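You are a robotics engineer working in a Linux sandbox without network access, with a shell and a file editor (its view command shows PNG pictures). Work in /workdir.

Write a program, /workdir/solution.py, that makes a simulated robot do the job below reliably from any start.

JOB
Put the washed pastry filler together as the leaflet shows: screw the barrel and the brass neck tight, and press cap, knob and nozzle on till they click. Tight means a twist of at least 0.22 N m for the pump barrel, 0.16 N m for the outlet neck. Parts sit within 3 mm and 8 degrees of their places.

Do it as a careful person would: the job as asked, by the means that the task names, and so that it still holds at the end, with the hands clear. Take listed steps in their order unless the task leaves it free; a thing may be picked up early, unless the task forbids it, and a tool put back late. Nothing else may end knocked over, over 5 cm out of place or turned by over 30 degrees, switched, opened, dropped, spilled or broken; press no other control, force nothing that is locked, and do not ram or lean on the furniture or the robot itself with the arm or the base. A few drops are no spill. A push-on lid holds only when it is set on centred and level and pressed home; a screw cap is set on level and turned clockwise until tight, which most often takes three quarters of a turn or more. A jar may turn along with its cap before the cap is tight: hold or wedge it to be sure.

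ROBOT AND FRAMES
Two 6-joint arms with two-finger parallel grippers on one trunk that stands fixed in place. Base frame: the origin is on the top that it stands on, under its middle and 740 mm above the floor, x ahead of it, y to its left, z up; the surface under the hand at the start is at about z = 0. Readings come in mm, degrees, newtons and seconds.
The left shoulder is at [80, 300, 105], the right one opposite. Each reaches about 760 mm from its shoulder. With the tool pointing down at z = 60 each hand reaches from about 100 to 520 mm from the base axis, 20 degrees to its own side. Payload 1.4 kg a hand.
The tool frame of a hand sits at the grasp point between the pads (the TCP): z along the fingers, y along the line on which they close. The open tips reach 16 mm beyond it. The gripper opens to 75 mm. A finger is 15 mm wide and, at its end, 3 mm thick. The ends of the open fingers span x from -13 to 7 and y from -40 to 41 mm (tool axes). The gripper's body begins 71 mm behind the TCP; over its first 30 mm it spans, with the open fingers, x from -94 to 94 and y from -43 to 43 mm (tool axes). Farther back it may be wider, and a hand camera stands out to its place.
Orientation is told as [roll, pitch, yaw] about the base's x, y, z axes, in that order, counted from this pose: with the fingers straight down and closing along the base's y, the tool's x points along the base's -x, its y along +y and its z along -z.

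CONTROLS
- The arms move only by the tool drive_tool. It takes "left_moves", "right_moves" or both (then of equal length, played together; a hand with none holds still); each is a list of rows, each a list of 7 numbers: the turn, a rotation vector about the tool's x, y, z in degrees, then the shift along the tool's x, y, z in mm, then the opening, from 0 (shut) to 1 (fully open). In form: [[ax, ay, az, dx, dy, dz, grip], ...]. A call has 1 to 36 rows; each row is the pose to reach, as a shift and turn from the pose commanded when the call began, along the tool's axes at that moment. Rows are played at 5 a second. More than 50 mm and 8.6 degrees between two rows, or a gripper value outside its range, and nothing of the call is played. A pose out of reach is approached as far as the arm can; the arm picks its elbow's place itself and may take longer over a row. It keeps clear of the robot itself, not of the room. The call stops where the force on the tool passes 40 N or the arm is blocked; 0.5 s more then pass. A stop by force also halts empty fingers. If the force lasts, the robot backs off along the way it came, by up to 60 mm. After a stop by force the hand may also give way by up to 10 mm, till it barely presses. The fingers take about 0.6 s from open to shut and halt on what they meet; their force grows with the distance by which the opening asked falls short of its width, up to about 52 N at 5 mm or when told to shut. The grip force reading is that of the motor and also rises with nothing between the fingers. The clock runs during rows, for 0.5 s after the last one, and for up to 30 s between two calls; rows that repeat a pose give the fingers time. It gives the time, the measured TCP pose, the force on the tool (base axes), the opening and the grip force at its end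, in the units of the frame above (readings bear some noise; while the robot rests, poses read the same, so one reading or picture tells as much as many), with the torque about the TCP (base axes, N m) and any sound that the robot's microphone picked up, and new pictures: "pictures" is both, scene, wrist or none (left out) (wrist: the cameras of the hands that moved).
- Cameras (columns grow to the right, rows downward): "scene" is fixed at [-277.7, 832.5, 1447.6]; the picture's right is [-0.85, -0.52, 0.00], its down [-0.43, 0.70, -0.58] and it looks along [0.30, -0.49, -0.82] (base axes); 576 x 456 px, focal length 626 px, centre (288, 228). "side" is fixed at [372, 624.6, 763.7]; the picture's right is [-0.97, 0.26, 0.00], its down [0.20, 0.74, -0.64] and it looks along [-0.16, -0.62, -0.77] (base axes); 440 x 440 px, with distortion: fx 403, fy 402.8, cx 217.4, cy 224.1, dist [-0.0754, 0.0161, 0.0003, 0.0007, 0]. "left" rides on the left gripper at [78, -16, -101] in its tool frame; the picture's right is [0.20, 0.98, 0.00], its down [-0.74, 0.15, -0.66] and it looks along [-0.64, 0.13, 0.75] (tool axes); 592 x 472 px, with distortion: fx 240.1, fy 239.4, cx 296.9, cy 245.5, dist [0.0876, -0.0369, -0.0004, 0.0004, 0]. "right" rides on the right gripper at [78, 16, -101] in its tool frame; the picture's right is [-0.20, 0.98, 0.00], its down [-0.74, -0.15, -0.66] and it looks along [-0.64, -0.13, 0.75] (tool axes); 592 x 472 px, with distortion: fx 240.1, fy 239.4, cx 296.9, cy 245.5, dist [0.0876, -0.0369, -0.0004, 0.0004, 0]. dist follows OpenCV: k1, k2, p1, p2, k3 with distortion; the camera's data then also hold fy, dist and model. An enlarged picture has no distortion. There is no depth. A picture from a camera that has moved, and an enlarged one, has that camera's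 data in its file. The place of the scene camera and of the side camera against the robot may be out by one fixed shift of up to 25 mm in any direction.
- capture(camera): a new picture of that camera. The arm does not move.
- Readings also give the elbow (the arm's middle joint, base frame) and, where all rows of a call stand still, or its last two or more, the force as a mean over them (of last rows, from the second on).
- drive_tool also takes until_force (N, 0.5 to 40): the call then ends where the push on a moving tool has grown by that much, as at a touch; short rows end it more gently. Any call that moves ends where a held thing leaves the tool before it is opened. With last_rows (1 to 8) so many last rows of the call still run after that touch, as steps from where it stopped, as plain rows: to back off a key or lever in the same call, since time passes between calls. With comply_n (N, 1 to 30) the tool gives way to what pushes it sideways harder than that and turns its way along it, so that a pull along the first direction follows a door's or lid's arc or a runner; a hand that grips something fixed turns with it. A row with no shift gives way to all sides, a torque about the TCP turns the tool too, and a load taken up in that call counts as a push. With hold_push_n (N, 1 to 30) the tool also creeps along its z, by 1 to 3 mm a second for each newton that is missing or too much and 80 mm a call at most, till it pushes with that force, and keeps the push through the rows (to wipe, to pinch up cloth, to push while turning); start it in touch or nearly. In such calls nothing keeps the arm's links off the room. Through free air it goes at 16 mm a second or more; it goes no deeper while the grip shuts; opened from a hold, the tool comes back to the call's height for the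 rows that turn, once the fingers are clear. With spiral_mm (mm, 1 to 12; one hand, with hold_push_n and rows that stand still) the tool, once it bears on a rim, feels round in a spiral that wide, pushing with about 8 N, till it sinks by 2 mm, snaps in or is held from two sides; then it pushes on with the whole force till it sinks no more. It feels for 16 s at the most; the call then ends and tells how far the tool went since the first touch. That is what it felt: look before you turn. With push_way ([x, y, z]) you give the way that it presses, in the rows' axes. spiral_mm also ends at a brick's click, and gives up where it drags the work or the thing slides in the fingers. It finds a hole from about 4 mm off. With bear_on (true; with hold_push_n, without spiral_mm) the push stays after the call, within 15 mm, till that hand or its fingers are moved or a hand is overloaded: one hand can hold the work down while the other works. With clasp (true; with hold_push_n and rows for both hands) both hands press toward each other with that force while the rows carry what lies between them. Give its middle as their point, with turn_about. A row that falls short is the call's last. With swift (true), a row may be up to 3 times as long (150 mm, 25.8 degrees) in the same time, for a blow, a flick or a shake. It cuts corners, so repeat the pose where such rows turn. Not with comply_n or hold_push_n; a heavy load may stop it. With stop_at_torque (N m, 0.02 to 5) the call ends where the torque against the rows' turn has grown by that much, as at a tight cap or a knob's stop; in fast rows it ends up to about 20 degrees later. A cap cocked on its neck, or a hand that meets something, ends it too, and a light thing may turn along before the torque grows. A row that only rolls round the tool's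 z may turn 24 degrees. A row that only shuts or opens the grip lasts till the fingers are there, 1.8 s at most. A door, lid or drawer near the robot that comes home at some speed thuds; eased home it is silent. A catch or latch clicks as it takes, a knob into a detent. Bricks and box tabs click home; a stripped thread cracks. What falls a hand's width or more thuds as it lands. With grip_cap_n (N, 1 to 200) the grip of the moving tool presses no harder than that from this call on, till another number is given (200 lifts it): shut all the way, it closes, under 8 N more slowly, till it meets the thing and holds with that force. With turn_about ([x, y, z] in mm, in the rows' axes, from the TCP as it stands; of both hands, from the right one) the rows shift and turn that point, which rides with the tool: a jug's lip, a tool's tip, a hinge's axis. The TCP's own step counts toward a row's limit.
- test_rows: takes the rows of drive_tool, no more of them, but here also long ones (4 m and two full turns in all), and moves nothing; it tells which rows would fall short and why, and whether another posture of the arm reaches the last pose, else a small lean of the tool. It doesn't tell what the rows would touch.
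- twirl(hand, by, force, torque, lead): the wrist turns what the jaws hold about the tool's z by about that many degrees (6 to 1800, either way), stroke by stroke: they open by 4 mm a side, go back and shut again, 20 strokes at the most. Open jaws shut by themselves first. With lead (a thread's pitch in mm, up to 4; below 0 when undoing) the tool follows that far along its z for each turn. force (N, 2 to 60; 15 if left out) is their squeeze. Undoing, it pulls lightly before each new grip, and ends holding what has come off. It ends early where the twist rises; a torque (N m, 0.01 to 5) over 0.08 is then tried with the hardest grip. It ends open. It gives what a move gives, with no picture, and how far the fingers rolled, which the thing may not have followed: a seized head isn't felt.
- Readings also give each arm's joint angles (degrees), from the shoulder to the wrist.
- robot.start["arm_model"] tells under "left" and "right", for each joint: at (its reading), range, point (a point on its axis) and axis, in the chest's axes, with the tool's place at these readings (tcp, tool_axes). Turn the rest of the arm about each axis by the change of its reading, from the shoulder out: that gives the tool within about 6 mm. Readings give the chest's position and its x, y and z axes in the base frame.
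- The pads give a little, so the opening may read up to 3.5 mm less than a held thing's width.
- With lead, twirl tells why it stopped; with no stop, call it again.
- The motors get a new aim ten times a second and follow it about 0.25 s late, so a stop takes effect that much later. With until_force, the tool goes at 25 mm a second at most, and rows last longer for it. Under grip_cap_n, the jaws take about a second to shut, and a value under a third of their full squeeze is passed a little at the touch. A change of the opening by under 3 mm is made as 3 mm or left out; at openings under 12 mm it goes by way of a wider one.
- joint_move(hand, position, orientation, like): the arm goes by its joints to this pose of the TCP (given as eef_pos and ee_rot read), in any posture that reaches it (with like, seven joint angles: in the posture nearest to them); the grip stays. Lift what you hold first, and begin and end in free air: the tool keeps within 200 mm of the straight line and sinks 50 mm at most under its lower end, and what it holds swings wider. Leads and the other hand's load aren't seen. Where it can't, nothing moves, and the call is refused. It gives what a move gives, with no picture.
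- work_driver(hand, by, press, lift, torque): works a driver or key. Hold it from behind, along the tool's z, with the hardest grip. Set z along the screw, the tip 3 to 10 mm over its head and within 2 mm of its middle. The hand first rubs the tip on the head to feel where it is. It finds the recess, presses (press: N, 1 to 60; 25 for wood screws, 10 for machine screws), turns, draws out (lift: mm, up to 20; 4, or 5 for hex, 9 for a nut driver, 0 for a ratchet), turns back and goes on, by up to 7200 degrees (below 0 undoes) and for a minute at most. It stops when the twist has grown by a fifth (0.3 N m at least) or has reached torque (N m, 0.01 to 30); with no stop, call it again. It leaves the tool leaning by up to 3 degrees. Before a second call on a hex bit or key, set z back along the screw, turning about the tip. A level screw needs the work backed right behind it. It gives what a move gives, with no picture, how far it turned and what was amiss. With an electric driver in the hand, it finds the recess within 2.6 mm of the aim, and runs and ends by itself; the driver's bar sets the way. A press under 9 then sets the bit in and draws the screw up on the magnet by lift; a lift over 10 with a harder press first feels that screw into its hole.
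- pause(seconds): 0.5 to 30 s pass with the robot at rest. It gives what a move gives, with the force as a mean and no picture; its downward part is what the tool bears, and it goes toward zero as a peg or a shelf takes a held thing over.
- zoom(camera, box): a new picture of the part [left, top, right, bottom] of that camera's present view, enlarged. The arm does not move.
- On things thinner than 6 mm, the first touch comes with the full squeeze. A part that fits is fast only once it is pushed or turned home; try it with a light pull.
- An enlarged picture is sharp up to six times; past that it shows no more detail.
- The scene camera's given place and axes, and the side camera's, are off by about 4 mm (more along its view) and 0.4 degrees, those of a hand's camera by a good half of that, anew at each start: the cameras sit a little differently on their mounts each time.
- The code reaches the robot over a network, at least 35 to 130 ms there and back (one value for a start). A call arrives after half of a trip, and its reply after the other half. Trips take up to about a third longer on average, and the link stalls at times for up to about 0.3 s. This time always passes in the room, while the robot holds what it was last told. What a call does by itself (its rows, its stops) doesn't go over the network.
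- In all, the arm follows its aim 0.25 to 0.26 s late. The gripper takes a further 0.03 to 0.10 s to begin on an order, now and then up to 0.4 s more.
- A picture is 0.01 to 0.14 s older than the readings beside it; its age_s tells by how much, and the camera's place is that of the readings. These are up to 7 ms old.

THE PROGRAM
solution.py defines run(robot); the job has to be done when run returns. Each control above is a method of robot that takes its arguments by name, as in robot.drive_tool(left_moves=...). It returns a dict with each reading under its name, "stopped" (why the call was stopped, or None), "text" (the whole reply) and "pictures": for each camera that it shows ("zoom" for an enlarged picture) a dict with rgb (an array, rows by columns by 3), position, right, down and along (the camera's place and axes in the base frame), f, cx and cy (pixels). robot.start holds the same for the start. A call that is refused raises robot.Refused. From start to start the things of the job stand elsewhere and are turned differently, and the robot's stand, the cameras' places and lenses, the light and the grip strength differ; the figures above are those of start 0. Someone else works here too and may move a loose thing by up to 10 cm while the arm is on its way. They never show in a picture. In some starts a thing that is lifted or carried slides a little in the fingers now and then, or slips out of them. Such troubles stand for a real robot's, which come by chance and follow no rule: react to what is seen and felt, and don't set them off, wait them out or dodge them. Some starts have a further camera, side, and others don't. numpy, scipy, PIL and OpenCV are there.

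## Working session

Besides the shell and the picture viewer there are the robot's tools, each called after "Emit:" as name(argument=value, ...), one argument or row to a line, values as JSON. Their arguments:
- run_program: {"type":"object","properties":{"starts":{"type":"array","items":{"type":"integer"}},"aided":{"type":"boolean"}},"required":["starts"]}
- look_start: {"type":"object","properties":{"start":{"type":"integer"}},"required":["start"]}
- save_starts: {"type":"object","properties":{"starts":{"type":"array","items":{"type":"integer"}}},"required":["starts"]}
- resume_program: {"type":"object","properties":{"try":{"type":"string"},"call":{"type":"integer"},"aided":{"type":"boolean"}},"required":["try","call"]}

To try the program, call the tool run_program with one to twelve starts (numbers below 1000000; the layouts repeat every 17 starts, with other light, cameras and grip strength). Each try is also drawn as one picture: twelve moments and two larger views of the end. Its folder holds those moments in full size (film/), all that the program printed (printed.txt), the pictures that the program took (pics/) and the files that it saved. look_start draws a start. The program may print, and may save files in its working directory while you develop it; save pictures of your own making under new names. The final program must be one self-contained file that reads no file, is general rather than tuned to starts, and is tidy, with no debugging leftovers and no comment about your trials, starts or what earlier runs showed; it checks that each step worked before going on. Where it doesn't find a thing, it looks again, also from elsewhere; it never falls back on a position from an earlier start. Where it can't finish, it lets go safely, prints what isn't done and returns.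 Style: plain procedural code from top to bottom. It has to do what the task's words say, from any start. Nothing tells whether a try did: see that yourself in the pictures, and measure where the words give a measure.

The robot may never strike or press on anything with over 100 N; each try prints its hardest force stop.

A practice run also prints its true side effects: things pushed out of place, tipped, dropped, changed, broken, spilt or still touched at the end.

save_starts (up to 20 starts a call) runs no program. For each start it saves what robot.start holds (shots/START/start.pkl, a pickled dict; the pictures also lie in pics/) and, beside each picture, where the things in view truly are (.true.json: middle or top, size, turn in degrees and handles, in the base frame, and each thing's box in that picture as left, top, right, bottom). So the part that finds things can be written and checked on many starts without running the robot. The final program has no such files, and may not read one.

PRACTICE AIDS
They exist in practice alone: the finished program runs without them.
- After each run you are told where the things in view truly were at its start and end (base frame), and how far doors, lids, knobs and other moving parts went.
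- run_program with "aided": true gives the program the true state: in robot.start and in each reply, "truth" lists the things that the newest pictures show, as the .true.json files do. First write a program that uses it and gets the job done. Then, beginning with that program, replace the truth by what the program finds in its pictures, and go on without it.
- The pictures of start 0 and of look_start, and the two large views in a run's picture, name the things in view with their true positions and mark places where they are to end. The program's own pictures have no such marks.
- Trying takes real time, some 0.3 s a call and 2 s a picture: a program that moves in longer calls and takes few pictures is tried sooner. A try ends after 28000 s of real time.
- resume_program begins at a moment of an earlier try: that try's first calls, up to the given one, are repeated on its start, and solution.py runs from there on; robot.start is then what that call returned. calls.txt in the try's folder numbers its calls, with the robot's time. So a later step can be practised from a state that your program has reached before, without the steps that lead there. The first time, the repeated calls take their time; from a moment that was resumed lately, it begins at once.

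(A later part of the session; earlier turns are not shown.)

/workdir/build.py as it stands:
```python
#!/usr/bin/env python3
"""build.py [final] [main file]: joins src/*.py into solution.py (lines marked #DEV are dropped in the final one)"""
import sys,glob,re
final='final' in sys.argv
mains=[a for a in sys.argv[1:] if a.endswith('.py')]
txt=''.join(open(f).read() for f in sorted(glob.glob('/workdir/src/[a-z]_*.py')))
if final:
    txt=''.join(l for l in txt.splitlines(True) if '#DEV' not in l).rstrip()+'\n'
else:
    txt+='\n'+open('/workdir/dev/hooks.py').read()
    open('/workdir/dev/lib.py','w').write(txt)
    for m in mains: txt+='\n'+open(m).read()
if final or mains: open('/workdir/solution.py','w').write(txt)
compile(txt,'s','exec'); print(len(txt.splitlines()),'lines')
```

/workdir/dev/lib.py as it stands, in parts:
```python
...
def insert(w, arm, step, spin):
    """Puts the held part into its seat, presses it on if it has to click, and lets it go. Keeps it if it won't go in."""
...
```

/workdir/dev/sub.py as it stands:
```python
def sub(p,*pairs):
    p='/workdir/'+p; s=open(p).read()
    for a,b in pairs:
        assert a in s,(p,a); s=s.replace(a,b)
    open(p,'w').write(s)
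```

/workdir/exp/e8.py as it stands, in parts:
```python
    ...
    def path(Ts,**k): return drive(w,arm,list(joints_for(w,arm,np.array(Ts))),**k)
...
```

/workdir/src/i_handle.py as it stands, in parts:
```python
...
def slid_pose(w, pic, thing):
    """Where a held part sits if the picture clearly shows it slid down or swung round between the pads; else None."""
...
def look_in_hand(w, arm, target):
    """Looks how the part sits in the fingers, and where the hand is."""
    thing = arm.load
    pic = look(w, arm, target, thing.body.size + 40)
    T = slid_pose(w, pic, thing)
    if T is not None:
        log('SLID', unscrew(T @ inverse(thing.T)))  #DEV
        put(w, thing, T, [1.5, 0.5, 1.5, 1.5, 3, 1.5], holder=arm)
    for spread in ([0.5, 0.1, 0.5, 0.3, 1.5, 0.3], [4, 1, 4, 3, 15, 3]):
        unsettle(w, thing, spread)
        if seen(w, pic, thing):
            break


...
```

```bash
cd /workdir && cat src/j_fit.py; cat dev/hooks.py; cat exp/none.py
```

```text
# ---------------------------------------------------------------- fitting

# Degrees by which the joints yield to each N m.
GIVE = np.array([0.18, 0.14, 0.17, 1.4, 1.5, 6.0])
# The twist in N m that counts as tight: the 0.22 that is asked, and room for the joints' friction in the reading.
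FIRM_TWIST = 0.6


def push(w, arm, tool, force):
    """Lets the pads, held up at a pose of the tool, push straight down with a force."""
    q = joints_for(w, arm, tool)
    frames = chain(q + joint_errors(w, arm, q))
    at, down = carry(frames[-1], 6 * UP), -force * foot_pose(w, arm)[2, :3]
    torques = [sign * np.cross(at - frame[:3, 3], down) @ frame[:3, axis] / 1000 for frame, (axis, sign) in zip(frames, JOINT_AXES)]
    give = (GIVE + np.maximum(w.x[arm.slots][SAG], 0)) * torques
    return drive(w, arm, [np.clip(goal + give, LOW, HIGH) for goal in in_reach([q])], rest=2)


def press(w, arm, tool):
    """Pushes the gripped part down harder and harder until it clicks, and eases off."""
    clicks = w.clicks
    for force in (10, 18, 25, 32, 38):
        stopped = push(w, arm, tool, force)['stopped']
        log('  press', force, arm.force, miss(w, arm, tool))  #DEV
        if w.clicks > clicks or stopped or arm.force[2] > 30:
            break
    push(w, arm, tool, 0)


def bring(w, arm, step):
    """Carries the held part over its seat. Returns the spin at which it is to go in, or None."""
    thing = arm.load
    costs = seat_costs(w, arm, thing, step, inverse(thing.T)[None], np.array([arm.width]), FINE_SPINS, 2.5)[0]
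    for i in np.argsort(costs)[:24:6]:
        if np.isfinite(costs[i]) and travel(w, arm, joints_for(w, arm, holding(w, arm, step, FINE_SPINS[i], approach(step)[0]))):
            return FINE_SPINS[i]
    return None


def holding(w, arm, step, spin, height):
    """The pose of the tool that puts the held part in line with its seat, with its lower end at this height."""
    return seat_pose(w, step, height) @ turn(2, spin) @ inverse(arm.load.T)


def line_up(w, arm, step, spin, heights):
    """Brings the held part just over its seat by sight."""
    for height in heights:
        reach(w, arm, holding(w, arm, step, spin, height), 1.5, until_force=22)
        look_in_hand(w, arm, seat_pose(w, step, step.entry)[:3, 3])
        log('  over seat', unscrew(inverse(seat_pose(w, step, height) @ turn(2, spin)) @ place_of(w, arm.load)))  #DEV
        if height > heights[-1] and off_seat(w, arm.load, step) > 2:
            reach(w, arm, holding(w, arm, step, spin, height), 1.2, until_force=22)
    reach(w, arm, holding(w, arm, step, spin, step.entry + 2), 0.7)


def guide(w, arm, tool, offsets, **options):
    """Leads the tool through these offsets from a pose."""
    drive(w, arm, in_reach(joints_for(w, arm, pose(at=offsets) @ tool)), **options)


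def past_rim(w, arm, step):
    """Looks whether the held part has passed the rim of its seat, allowing for the arm's bending."""
    loosen(w, arm, 0.45)
    look_in_hand(w, arm, seat_pose(w, step, step.entry)[:3, 3])
    depth = step.entry - place_of(w, arm.load)[2, 3]
    log('  depth', depth, arm.force, w.x[arm.slots][PLAY])  #DEV
    loosen(w, arm, 0)
    return depth > 2.7


def feel_in(w, arm, step, spin):
    """Lowers the held part past the rim of its seat; if it catches, pushes it, then circles on the rim. Says whether it went in."""
    rim, down = holding(w, arm, step, spin, step.entry), np.outer(np.linspace(0, -7, 5), UP)
    guide(w, arm, rim, down)
    if past_rim(w, arm, step):
        return True
    push(w, arm, shift(0, 0, -3) @ rim, 9)
    if past_rim(w, arm, step):
        return True
    circles = [(r * np.cos(1.05 * i), r * np.sin(1.05 * i), -2.3) for i, r in enumerate(np.r_[0, np.linspace(1, 4, 20), 2, 0])]
    guide(w, arm, rim, np.r_[circles, down[2:]])
    return past_rim(w, arm, step)


def take_as_seated(w, thing, step, spin=0):
    """Believes a part to be in its seat."""
    height = step.release if step.finish == 'screw' and not thing.fast else step.home
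    spread = [1.5, 1.5, 3, 10, 10, 5] if step.finish == 'sweep' else [0.5, 0.5, 2.5, 1, 1, 5]
    put(w, thing, inverse(w.base.T) @ seat_pose(w, step, height) @ turn(2, spin), spread, fitted=True)


def insert(w, arm, step, spin):
    """Puts the held part into its seat, presses it on if it has to click, and lets it go. Keeps it if it won't go in."""
    thing, clicks = arm.load, w.clicks
    for heights in (approach(step), approach(step)[-1:]) * 2:
        line_up(w, arm, step, spin, heights)
        checkpoint(w, step, 'held %d' % spin)  #DEV
        if step.release >= step.entry or feel_in(w, arm, step, spin):
            tool = holding(w, arm, step, spin, step.release)
            guide(w, arm, tool, np.outer(np.r_[np.arange(0, step.entry - 8 - step.release, 4)[:0:-1], 0], UP), until_force=16)
            log('  down', place_of(w, thing)[2, 3], arm.force)  #DEV
            if step.finish == 'press' and w.clicks == clicks:
                press(w, arm, tool)
            let_go(w, arm, 10, max(25, thing.body.high[2] + 18 - inverse(thing.T)[2, 3]))
            take_as_seated(w, thing, step, spin)
            thing.fast = step.finish == 'press' and w.clicks > clicks
            return


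def plan_stroke(w, thing, T):
    """The arm and the grip with which a part at T is best turned, and the length of a stroke."""
    kept, thing.T, best = thing.T, None, (np.inf, None)
    for arm in w.arms.values():
        grips = grips_of(arm, thing)
        ok = grips.final & (np.abs(grips.lean) < 40)
        G, width = grips.G[ok], grips.width[ok]
        turning = grip_costs(w, arm, T, G, width + 12, 0)
        costs = grip_costs(w, arm, T, G, width + 12, 40) + (grips.cost + 0.2 * np.abs(grips.lean))[ok, None]
        for count in range(1, 11):
            worst = np.max([np.roll(turning, k, -1) for k in range(count + 1)], 0) + costs + 70 / count
            g, s = np.unravel_index(worst.argmin(), worst.shape)
            best = min(best, (worst[g, s], Bag(arm=arm, G=turn(2, SPINS[s]) @ G[g], width=width[g], stroke=15 * count)), key=lambda pair: pair[0])
    thing.T = kept
    return best[1]


def tighten(w, plan, seat):
    """Turns the part between the open fingers clockwise, stroke by stroke. Says whether it came to bear a firm twist."""
    arm, snug, tight = plan.arm, False, False

    def postures(angles, height):
        return in_reach(joints_for(w, arm, shift(0, 0, height) @ seat @ turn(2, -angles) @ plan.G))

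    for _ in range(2200 // plan.stroke):
        set_fingers(w, arm, 0)
        if not holds(arm, plan.width):
            set_fingers(w, arm, plan.width + 12)
            break
        angles = np.arange(5, min(plan.stroke, 45) + 1, 5) if snug else np.arange(7.5, plan.stroke + 1, 7.5)
        if snug:
            tight, snug = any(drive(w, arm, [q])[arm.name + '_ft_torque'][2] > FIRM_TWIST for q in postures(angles, -1.5)), False
        else:
            snug = bool(drive(w, arm, postures(angles, -1.5), stop_at_torque=0.1)['stopped'])
        log('  turn', snug, tight, arm.gap, arm.force, np.array(DEV.last[arm.name + '_ft_torque']), arm.aim - arm.q)  #DEV
        set_fingers(w, arm, plan.width + 12)
        done = angles[np.argmin([length(q - arm.q) for q in postures(angles, 0)] or 0)]
        drive(w, arm, postures(np.r_[np.arange(done, 0, -7.5), 0], 0))
        settle(arm)
        if tight:
            break
    return tight


def sweep_rim(w, plan, seat):
    """Closes the fingertips just over the rim from several sides, which tips in a ring that has caught on it."""
    for angle in np.linspace(0, min(plan.stroke, 135), 4):
        reach(w, plan.arm, seat @ turn(2, -angle) @ plan.G, 1.2, 2, until_force=22)
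        set_fingers(w, plan.arm, plan.width - 7, 8)
        set_fingers(w, plan.arm, plan.width + 12)


def make_fast(w, thing, step):
    """Comes from above to a part that is in its seat, and screws, presses or sweeps it home."""
    level = step.entry if step.finish == 'sweep' else step.home
    plan = plan_stroke(w, thing, seat_pose(w, step, level))
    if not plan:
        return
    arm = plan.arm
    log('stroke', arm.name, angle_between(-plan.G[:3, 2], UP), plan.stroke, plan.G[:3, 3])  #DEV
    take_turn(w, arm)
    set_fingers(w, arm, plan.width + 12)
    if not travel(w, arm, joints_for(w, arm, seat_pose(w, step, level + 40) @ plan.G)):
        return
    for heights in ((40, 20), (0,)):
        seen(w, look(w, arm, middle_of(w, thing), 70), thing)
        there = all(reach(w, arm, seat_pose(w, step, level + height) @ plan.G, 0.9 + height / 20, until_force=22) for height in heights)
    checkpoint(w, step, 'fast')  #DEV
    seat, thing.fast = seat_pose(w, step, level), there
    if there and step.finish == 'screw':
        thing.fast = tighten(w, plan, seat)
    elif there and step.finish == 'sweep':
        sweep_rim(w, plan, seat)
    elif there:
        set_fingers(w, arm, 0, step.squeeze)
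        press(w, arm, seat @ plan.G)
        set_fingers(w, arm, plan.width + 12)
    slide(w, arm, shift(0, 0, 40) @ tool_pose(w, arm))
    take_as_seated(w, thing, step)


def ball_shows(w, pic, step):
    """Whether a ball covers the dark bore in the middle of a valve seat."""
    points = grid_round((step.x, 0), 22, 1, 8).reshape(-1, 3)
    radius = length(points[:, :2] - (step.x, 0))
    light = sample(pic.lab, project(pic.lens, carry(inverse(pic.pose) @ w.base.T, points))[0])[:, 0]
    log('  ball', light[radius < 3].mean() / np.median(light[(radius > 5.5) & (radius < 8)]), len(pic.marks))  #DEV
    return light[radius < 3].mean() > 0.9 * np.median(light[(radius > 5.5) & (radius < 8)])


def off_seat(w, thing, step):
    """How far the lower end of a part is from the axis of its seat."""
    return length((place_of(w, thing) - seat_pose(w, step, 0))[:2, 3])


def seated_height(w, thing, step):
    """Looks how high the lower end of a part stands in its seat. If it isn't in there, it counts as loose and endlessly high."""
    point, deep = middle_of(w, thing), step.home + thing.body.high[2] < 50
    for slant in (0, 5, 10) if deep else (40, 25, 55):
        for pic in close_looks(w, point, 170, 70, [slant]):
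            if thing.kind == 'ball' and ball_shows(w, pic, step):
                return step.home
            if thing.kind != 'ball' and seen(w, pic, thing) and place_of(w, thing)[2, 3] < step.entry - 1:
                log('  true', place_of(w, thing)[2, 3], TRUE.get(thing.kind), TRUE.get(thing.kind, {}).get('foot_top_z'))  #DEV
                return place_of(w, thing)[2, 3]
    log('LOOSE')  #DEV
    put(w, thing, at_rest(w, thing.body, np.eye(4), point) if thing.kind == 'ball' else place_of(w, thing), [0] * 6)
    if thing.kind != 'ball' and inspect(w, thing) and off_seat(w, thing, step) < 6 and thing.T[2, 3] < step.entry - 1:
        height = thing.T[2, 3]
        take_as_seated(w, thing, step)
        return height
    thing.fast = False
    return np.inf


# ---------------------------------------------------------------- the job

def fetch(w, thing, step):
    """Takes a loose part and fits it, or sets it down where it can be taken with a better grip."""
    plan, lay = plan_grip(w, thing, step), thing.T
    if plan and pick(w, thing, plan, step.squeeze):
        arm = plan.arm
        spin = bring(w, arm, step) if plan.direct else None
        if spin is not None:
            insert(w, arm, step, spin)
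        if arm.load and (spin is not None or not set_down(w, arm, plan.rests)):
            put_back(w, arm, lay)


def do_step(w, step):
    """Fits one part and checks it, and tries again where something goes amiss. Says whether it is home."""
    thing = w.things[step.name]
    for _ in range(10):
        checkpoint(w, step)  #DEV
        try:
            if thing.fitted:
                make_fast(w, thing, step)
            elif inspect(w, thing):
                fetch(w, thing, step)
            else:
                return False
        except Slipped:
            print(f'The {thing.kind} slipped out of the fingers; looking for it.')
            log('SLIPPED')  #DEV
            if off_seat(w, thing, step) < 20:
                take_as_seated(w, thing, step)
        if thing.fitted and (thing.fast or step.finish != 'sweep'):
            if seated_height(w, thing, step) < step.home + 2.5 and (thing.fast or step.finish == 'set'):
                return True
    return False


def stand_clear(w):
    """Lets go of what is still held and parks both arms."""
    for arm in w.arms.values():
        if arm.load:
            lower(w, arm, tool_pose(w, arm))
    for arm in w.arms.values():
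        take_turn(w, arm)


def run(robot):
    robot = Spy(robot)  #DEV
    w, todo = new_world(robot), list(STEPS)
    try:
        if find_fixtures(w):
            survey(w)
            while todo and do_step(w, todo[0]):
                log('DONE', todo[0].name)  #DEV
                todo.pop(0)
    except robot.Refused as refusal:
        print('A move was refused:', refusal)
    stand_clear(w)
    log('END', len(todo))  #DEV
    print('Not fitted: ' + ', '.join(step.name for step in todo) if todo else 'The pastry filler is assembled.')
import pickle, time, os, sys
np.set_printoptions(precision=2,suppress=True,linewidth=200)
cv2.setNumThreads(1)
def short(n): return n if 'board' in n else n.split()[-1]
def truth_poses(truth):
    """name -> candidate poses from a truth list"""
    out={}; nb=0
    for t in truth:
        n=short(t['name']); c=np.array(t['centre'],float)
        if n=='ball': n=('ball','ball 2')[nb]; nb+=1
        if n in ('base','hopper board','pump board','leaflet'): out[n]=[shift(c[0],c[1],0)@turn(2,t['yaw'])]; continue
        b=SHAPES[n.rstrip(' 2')]
        if t['tilt']<3 or t['tilt']>177 or 'ball' in n: out[n]=[pose(at=c)@turn(2,t['yaw'])@turn(0,0 if 'ball' in n else t['tilt'])@pose(at=-b.middle)]
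        else: out[n]=[pose(at=c)@turn(2,a)@turn(1,t['tilt'])@turn(2,s)@pose(at=-b.middle) for a in range(0,360,20) for s in ((0,60,120) if n=='cage' else (0,))]
    return out
def overlay(w,pic,k=1,fingers=True):
    im=cv2.resize((255*(pic.rgb8/255)**.8).astype(np.uint8),None,fx=k,fy=k,interpolation=cv2.INTER_CUBIC); items=blockers_of(w,pic,None); n=10 if pic.q is pic.arm.q else 5
    for i,(b,T) in enumerate(items):
        if i>=n or (i%5<2 and fingers):
            e=visible_edges(pic,b,T,items[:i]+items[i+1:])
            for (u,v),c in zip(e.pixels*k,e.contour): im[int(v),int(u):int(u)+2]=(0,255,0) if c else (255,0,255)
    return im
T00=time.time(); TRUE={}; DEV=Bag(n=0,pics=[],w=None)
def fmt(x):
    if isinstance(x,(float,np.floating)): return '%.2f'%x
    if isinstance(x,np.ndarray): return '['+' '.join('%.1f'%v if np.abs(x).max()>.95 else '%.2f'%v for v in x.ravel())+']'
    if isinstance(x,(tuple,list)): return '('+' '.join(map(fmt,x))+')'
    if isinstance(x,dict) and 'centre' in x: return '%s yaw %d tilt %d'%(np.array(x['centre']).astype(int),x['yaw'],x['tilt'])
    return str(x)
def log(*a):
    with open('log.txt','a') as f: print('[%d|%.0f]'%(DEV.n,time.time()-T00),*map(fmt,a),file=f)
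def note_truth(tr):
    if not tr: return
    balls=[t for t in tr if 'ball' in t['name']]
    for t in tr:
        if 'ball' not in t['name']: TRUE[short(t['name'])]=t
    if len(balls)==2: TRUE['ball'],TRUE['ball 2']=balls
    DEV.balls=balls
class Spy:
    def __init__(s,r): s.r=r; s.start=r.start; s.Refused=r.Refused; note_truth(r.start.get('truth'))
    def __getattr__(s,k):
        def f(**a):
            r=getattr(s.r,k)(**a); DEV.n+=1; note_truth(r.get('truth')); DEV.last=r
            if 'left_joint angles' in r: open('q.txt','a').write('%d %s %s\n'%(DEV.n,k,' '.join(str(v) for h in HANDS for v in r[h+'_joint angles']+r[h+'_force'])))
            if r.get('stopped'): log('STOP',k,r['stopped'][:110])
            if r.get('heard'): log('HEARD',r['heard'])
            return r
        return f
def true_error(w,t):
    c=[TRUE[k] for k in TRUE if k.rstrip(' 2')==t.kind]+(getattr(DEV,'balls',[]) if t.kind=='ball' else [])
    if not c or t.T is None: return None
    c=min(c,key=lambda x:length(middle_of(w,t)-x['centre'])); B=truth_poses([TRUE['base']])['base'][0]
    e=carry(inverse(w.base.T),middle_of(w,t))-carry(inverse(B),c['centre'])
    return '%s tilt %.0f/%d'%(np.round(e,1),angle_between(place_of(w,t)[:3,2],UP),c['tilt'])
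def dump(w,pics,name='survey'):
    pics=[Bag(**{k:v for k,v in vars(p).items() if k not in('lab','tint','rgb8','arm','chroma')},arm=p.arm.name,cast=np.median((np.log(p.rgb8/255+.02)[...,::2]-np.log(p.rgb8/255+.02)[...,1:2]-p.chroma)[::20,::20].reshape(-1,2),0),png=cv2.imencode('.png',p.rgb8)[1]) for p in pics]
    things={n:t.T for n,t in w.things.items()}; arms={n:Bag(**vars(a)) for n,a in w.arms.items()}
    pickle.dump((w.x,w.P,things,arms,pics,dict(TRUE)),open(name+'.pkl','wb'))
def snap(w,pic,tag):
    os.makedirs('ov',exist_ok=True); cv2.imwrite('ov/%03d_%s.jpg'%(DEV.n,tag.replace(' ','_')),overlay(w,pic)[...,::-1],[cv2.IMWRITE_JPEG_QUALITY,92])
def keep_state(w,arm,shot):
    if not isinstance(w.robot,Spy): return
    os.makedirs('st',exist_ok=True)
    things={n:dict(T=t.T,holder=t.holder and t.holder.name,fitted=t.fitted) for n,t in w.things.items()}
    arms={n:Bag(**dict(vars(a),load=a.load and a.load.name)) for n,a in w.arms.items()}
    pickle.dump((w.x,w.P,things,arms,arm.name,dict(shot,rgb=cv2.imencode('.png',shot['rgb'])[1]),dict(TRUE)),open('st/%03d.pkl'%DEV.n,'wb'))
def pack(w):
    things={n:dict(T=t.T,holder=t.holder and t.holder.name,fitted=t.fitted,fast=t.fast) for n,t in w.things.items()}
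    arms={n:Bag(**dict(vars(a),load=a.load and a.load.name)) for n,a in w.arms.items()}
    return (w.x,w.P,things,arms,dict(TRUE))
def checkpoint(w,step,tag=''):
    os.makedirs('cp',exist_ok=True); pickle.dump(pack(w),open('cp/%04d.pkl'%DEV.n,'wb')); log('== CP',DEV.n,step.name,tag)
def restore(robot,path):
    x,P,things,arms,TR=pickle.load(open(path,'rb'))[:5]; TRUE.update(TR if isinstance(TR,dict) else {})
    w=Bag(clicks=0,robot=robot and Spy(robot),arms=arms,things={},x=x,P=P); DEV.n=int(os.path.basename(path)[:-4])
    for i,name in enumerate(NAMES):
        kind=name.rstrip(' 2'); v=things[name]
        w.things[name]=Bag(name=name,kind=kind,body=SHAPES[kind],colour=LOOKS[kind][0],slots=np.arange(6)+72+6*i,T=v['T'],holder=arms.get(v['holder']),fitted=v['fitted'],fast=v.get('fast',False),tried=[],not_at=[])
    for a in arms.values(): a.load=w.things.get(a.load); a.lead=getattr(a,'lead',a.aim-a.q)
    w.base=w.things['base']; return w
```

```bash
cd /workdir && cat dev/sub.py; cat dev/resurvey.py; cat dev/fake.py; nproc; free -g
```

```text
def sub(p,*pairs):
    p='/workdir/'+p; s=open(p).read()
    for a,b in pairs:
        assert a in s,(p,a); s=s.replace(a,b)
    open(p,'w').write(s)
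import sys; sys.path.insert(0,'/workdir/dev')
from surv import *
for d in sys.argv[1:]:
    w=survey_of(d); t0=time.time(); leaflet=w.things['leaflet']; guess=leaflet.T; out=[]
    if not best_of(w, leaflet, [guess @ shift(x, 0, 0) for x in (0, -45, 45, -90, 90)], w.pics, [18, 12, 0.1, 0.05, 0.05, 2], 0.3): put(w, leaflet, guess, [0] * 6)
    for n in NAMES[5:]:
        t=w.things[n]; s=find(w,t,w.pics,table_spots(w,450,200,250),50,0.3); e=true_error(w,t)
        if e:
            v=np.array(e[1:e.index(']')].split(),float); a,b=map(float,e.split()[-1].split('/')); bad=length(v)>9 or (abs(a-b)>20 and t.kind!='ball')
        out.append('%s %.2f%s'%(n[:4],s,' !!'+str(e) if not e or bad else ''))
    print(d,'%.0fs'%(time.time()-t0),*out,flush=True)
"""Kinematic dry run of the whole job on the saved layouts: catches crashes and missing plans."""
import sys; sys.path.insert(0,'/workdir/dev')
from lib import *
import lib
class Fake:
    Refused=type('R',(Exception,),{})
    def __init__(s,start):
        s.start=start; s.T={}; s.gap={h:75. for h in HANDS}; s.width=0; s.t=0; s.twist=0; s.n=0
        for h in HANDS: s.T[h]=pose(Rotation.from_euler('xyz',start[h+'_ee_rot'],degrees=True).as_matrix()@FLANGE[:3,:3],start[h+'_eef_pos'])
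    def drive_tool(s,left_moves=None,right_moves=None,**k):
        h='left' if left_moves else 'right'; rows=np.array(left_moves or right_moves,float); assert np.isfinite(rows).all() and 0<len(rows)<=36
        P=[np.eye(4)]+[screw(np.roll(r[:6],3)) for r in rows]
        for a,b in zip(P,P[1:]):
            m=unscrew(inverse(a)@b); assert length(m[:3])<=50 and length(m[3:])<=8.6,m
        s.T[h]=s.T[h]@P[-1]; s.gap[h]=rows[-1,6]*75 or s.width; s.t+=len(rows)*.2+.5; s.n+=1
        r={'stopped':None,'text':''}
        if 'stop_at_torque' in k:
            s.twist+=len(rows)*7.5
            if s.twist>1080: r['stopped']='torque'; s.twist=0
        for g in HANDS:
            r.update({g+'_eef_pos':s.T[g][:3,3],g+'_ee_rot':Rotation.from_matrix(s.T[g][:3,:3]@FLANGE[:3,:3].T).as_euler('xyz',degrees=True),g+'_finger_gap':s.gap[g],g+'_force':[0,0,0],g+'_ft_torque':[0,0,1]})
        DEV.last=r; return r
def scatter(seed):
    rng=np.random.default_rng(seed)
    def change(w,st):
        t=w.things[st.name]
        if t.T is None: return
        c=middle_of(w,t); kept=t.T; t.T=None
        for _ in range(300):
            tilt=rng.choice([x for x in LOOKS[t.kind][1] if x not in (25,155,148,52,18)]) if t.kind not in ('hopper',) else 0
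            a=rng.uniform(0,6.3); xy=c[:2]+rng.uniform(30,100)*np.array([np.cos(a),np.sin(a)])
            T=at_rest(w,t.body,turn(2,rng.uniform(0,360))@turn(1,tilt)@turn(2,rng.uniform(0,360)),xy); pts=carry(T,t.body.cloud)
            if xy[0]>40 and len({ground_at(w,p) for p in pts[::5]})==1 and ground_at(w,xy)<13 and all(distance_to(o.body,carry(inverse(place_of(w,o)),pts[pts[:,2]>pts[:,2].min()+1.5])).min()>1 for o in w.things.values() if o.T is not None): kept=T; break
        t.T=kept
    return change
def dry(s,verbose=False,change=None):
    R=Fake(pickle.load(open(f'/workdir/shots/{s}/start.pkl','rb'))); w=new_world(R); notes=[]
    def lg(*a):
        if verbose or a[0] in ('no route',) : print(*map(fmt,a))
        if a[0]=='plan': notes.append('%s%d(%.0f)'%(a[2][0],a[4],a[8]+a[12]))
        if a[0]=='stroke': notes.append('S%s%d/%d'%(a[1][0],round(a[2]),a[3]))
    lib.log=lg; lib.checkpoint=lib.snap=lambda *a:None; lib.true_error=lambda *a:None
    lib.look=lambda w,arm,t,h:Bag(pose=camera_pose(w,arm),marks=[]); lib.seen=lib.ball_shows=lambda *a,**k:True
    def insp(w,t):
        lo=min(carry(t.T,t.body.skin),key=lambda p:p[2]); t.T=shift(0,0,np.clip(ground_at(w,lo)-lo[2],0,4))@t.T
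        return len(close_looks(w,middle_of(w,t),170+t.body.size,70,(15,45)))>0
    lib.inspect=insp
    if not hasattr(lib,'pick0'): lib.pick0,lib.press0,lib.plan_stroke0=lib.pick,lib.press,lib.plan_stroke
    def pk(w,t,plan,sq): R.width=plan.width; return lib.pick0(w,t,plan,sq)
    def pr(w,arm,tool): lib.press0(w,arm,tool); w.clicks+=1
    def ps(*a):
        p=lib.plan_stroke0(*a); R.width=p and p.width; return p
    lib.pick,lib.press,lib.plan_stroke=pk,pr,ps
    if not os.path.exists(f'/workdir/dev/fits/fit{s}.pkl'): return
    P=pickle.load(open(f'/workdir/dev/fits/fit{s}.pkl','rb'))[0]; P['ball']=P.pop('ball for IN',None); P['ball 2']=P.pop('ball for OUT',None); P.setdefault('leaflet',P['base']@shift(0,256,0))
    for n,T in P.items(): put(w,w.things[n],T,[0]*6)
    for a in w.arms.values(): drive(w,a,[a.q-[0,15,0,0,0,0],PARK[a.name]])
    t0=time.time()
    for st in STEPS:
        t=w.things[st.name]; notes.append('| '+st.name[:4])
        if change: change(w,st)
        if t.kind=='cage' and t.T[2,2]<.5: t.T=t.T@turn(2,np.degrees(np.arctan2(t.T[2,1],t.T[2,0]))+np.random.default_rng(s).normal()*5)
        if t.T is None or not do_step(w,st):
            notes.append('MISSING' if t.T is None else 'FAILED!!!'); put(w,t,shift(st.x,0,st.home),[0]*6,fitted=True)
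    stand_clear(w); print(s,'sim %.0f s, %d calls, cpu %.0f'%(R.t,R.n,time.time()-t0),*notes,flush=True)
if __name__=='__main__':
    for s in sys.argv[1:]:
        if s!='v': dry(int(s)%100,'v' in sys.argv,scatter(int(s)) if int(s)>=100 else None)
2
               total        used        free      shared  buff/cache   available
Mem:               3           0           3           0           0           3
Swap:              0           0           0
```

```bash
cd /workdir && export OMP_NUM_THREADS=1 OPENBLAS_NUM_THREADS=1 && python3 - <<'E'
import sys; sys.path.insert(0,'dev')
from sub import sub
sub('src/i_handle.py',("    T = slid_pose(w, pic, thing)\n    if T is not None:","    T = None if thing.kind == 'ball' else slid_pose(w, pic, thing)\n    if T is not None:"))
E
python3 build.py exp/none.py
(timeout 560 python3 dev/resurvey.py 024_start33 024_start17 024_start19 024_start23 024_start30 > /tmp/rs.txt 2>&1 &) ; timeout 560 python3 dev/fake.py 0 2 6 9 2>&1 | cut -c1-600; cat /tmp/rs.txt
```

```text
1907 lines
Traceback (most recent call last):
  File "/workdir/dev/fake.py", line 68, in <module>
    if s!='v': dry(int(s)%100,'v' in sys.argv,scatter(int(s)) if int(s)>=100 else None)
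               ~~~^^^^^^^^^^^^^^^^^^^^^^^^^^^^^^^^^^^^^^^^^^^^^^^^^^^^^^^^^^^^^^^^^^^^^
  File "/workdir/dev/fake.py", line 63, in dry
    if t.T is None or not do_step(w,st):
                          ~~~~~~~^^^^^^
  File "/workdir/dev/lib.py", line 1788, in do_step
    fetch(w, thing, step)
    ~~~~~^^^^^^^^^^^^^^^^
  File "/workdir/dev/lib.py", line 1770, in fetch
    if plan and pick(w, thing, plan, step.squeeze):
                ~~~~^^^^^^^^^^^^^^^^^^^^^^^^^^^^^^
  File "/workdir/dev/fake.py", line 49, in pk
    def pk(w,t,plan,sq): R.width=plan.width; return lib.pick0(w,t,plan,sq)
                                                    ~~~~~~~~~^^^^^^^^^^^^^
  File "/workdir/dev/lib.py", line 1451, in pick
    look_in_hand(w, arm, middle_of(w, thing))
    ~~~~~~~~~~~~^^^^^^^^^^^^^^^^^^^^^^^^^^^^^
  File "/workdir/dev/lib.py", line 1486, in look_in_hand
    T = None if thing.kind == 'ball' else slid_pose(w, pic, thing)
                                          ~~~~~~~~~^^^^^^^^^^^^^^^
  File "/workdir/dev/lib.py", line 1469, in slid_pose
    tool, blockers, marks = tool_pose(w, thing.holder), blockers_of(w, pic, thing), []
                                                        ~~~~~~~~~~~^^^^^^^^^^^^^^^
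  File "/workdir/dev/lib.py", line 563, in blockers_of
    out = hand_shapes(inverse(pic.arm.mount @ screw(w.x[pic.arm.slots][MOUNT])), pic.gap)
                              ^^^^^^^
AttributeError: 'types.SimpleNamespace' object has no attribute 'arm'
```

```bash
cd /workdir && export OMP_NUM_THREADS=1 OPENBLAS_NUM_THREADS=1 && python3 - <<'E'
import sys; sys.path.insert(0,'dev')
from sub import sub
sub('dev/fake.py',("lib.seen=lib.ball_shows=lambda *a,**k:True","lib.seen=lib.ball_shows=lambda *a,**k:True; lib.slid_pose=lambda *a:None"))
E
timeout 560 python3 dev/fake.py 0 2 6 9 2>&1 | cut -c1-600; cat /tmp/rs.txt
```

```text
0 sim 874 s, 427 calls, cpu 31 | ball l0(25) | ball l-10(31) | cage l0(13) | gask l10(25) Sl0/150 | barr l44(36) Sl10/135 | neck l-129(57) r44(20) Sr20/150 | pist r-30(14) | cap r20(24) | knob r-150(67) l58(22) | nozz r-129(70) l58(28) | coll r10(23) | hopp l-30(13) | cove l-20(16)
no route [-26.0 -12.3 126.6 79.8 -12.9 -26.6] [45.8 45.0 130.0 94.1 44.0 81.0]
2 sim 912 s, 475 calls, cpu 83 | ball l0(26) | ball r10(36) | cage l-90(73) l-90(88) r51(32) | gask l10(31) Sr0/150 | barr r-114(48) r-58(17) Sr0/150 | neck r-90(52) r-58(21) Sr0/105 | pist r90(70) r-30(16) | cap r-10(22) | knob r-20(15) | nozz r-114(78) r58(33) | coll r10(22) | hopp l-30(13) | cove l-20(16)
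6 sim 792 s, 397 calls, cpu 17 | ball l0(26) | ball r10(36) | cage l0(14) | gask l10(31) Sr0/150 | barr r-10(11) Sr0/150 | neck r37(22) Sr0/105 | pist r-30(14) | cap r-10(22) | knob r-150(69) l58(29) | nozz r51(26) | coll r10(17) | hopp l-30(13) | cove l-20(16)
9 sim 778 s, 401 calls, cpu 31 | ball l0(26) | ball l20(38) | cage l-10(13) | gask l0(26) Sr0/150 | barr r-58(29) Sr0/150 | neck r51(22) Sr20/150 | pist r-66(63) r-30(15) | cap r20(24) | knob r-20(15) | nozz r-90(66) r58(27) | coll r-30(21) | hopp l-30(13) | cove l-20(16)
024_start33 18s coll 0.51 gask 0.64 knob 0.51 !![2.1 0.8 1.7] tilt 55/0 cage 0.66 neck 0.46 cove 0.60 hopp 0.56 cap 0.56 barr 0.55 nozz 0.83 pist 0.76 ball 0.49 ball 0.48
024_start17 19s coll 0.55 gask 0.71 knob 0.74 cage 0.68 neck 0.60 cove 0.77 hopp 0.70 cap 0.54 barr 0.57 nozz 0.75 pist 0.58 ball 0.69 ball 0.65
024_start19 18s coll 0.41 !![-5.7 -0.5  0.6] tilt 177/0 gask 0.72 knob 0.46 !![ 2.  0. -1.] tilt 128/0 cage 0.69 neck 0.46 cove 0.75 hopp 0.76 cap 0.43 barr 0.49 nozz 0.61 pist 0.50 ball 0.67 ball 0.65
024_start23 20s coll 0.56 gask 0.75 knob 0.81 cage 0.72 neck 0.48 cove 0.72 hopp 0.69 cap 0.62 barr 0.56 nozz 0.83 pist 0.65 ball 0.65 ball 0.64
024_start30 23s coll 0.61 gask 0.65 knob 0.76 cage 0.76 neck 0.63 cove 0.77 hopp 0.61 cap 0.70 barr 0.56 nozz 0.80 pist 0.60 ball 0.60 ball 0.60
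```

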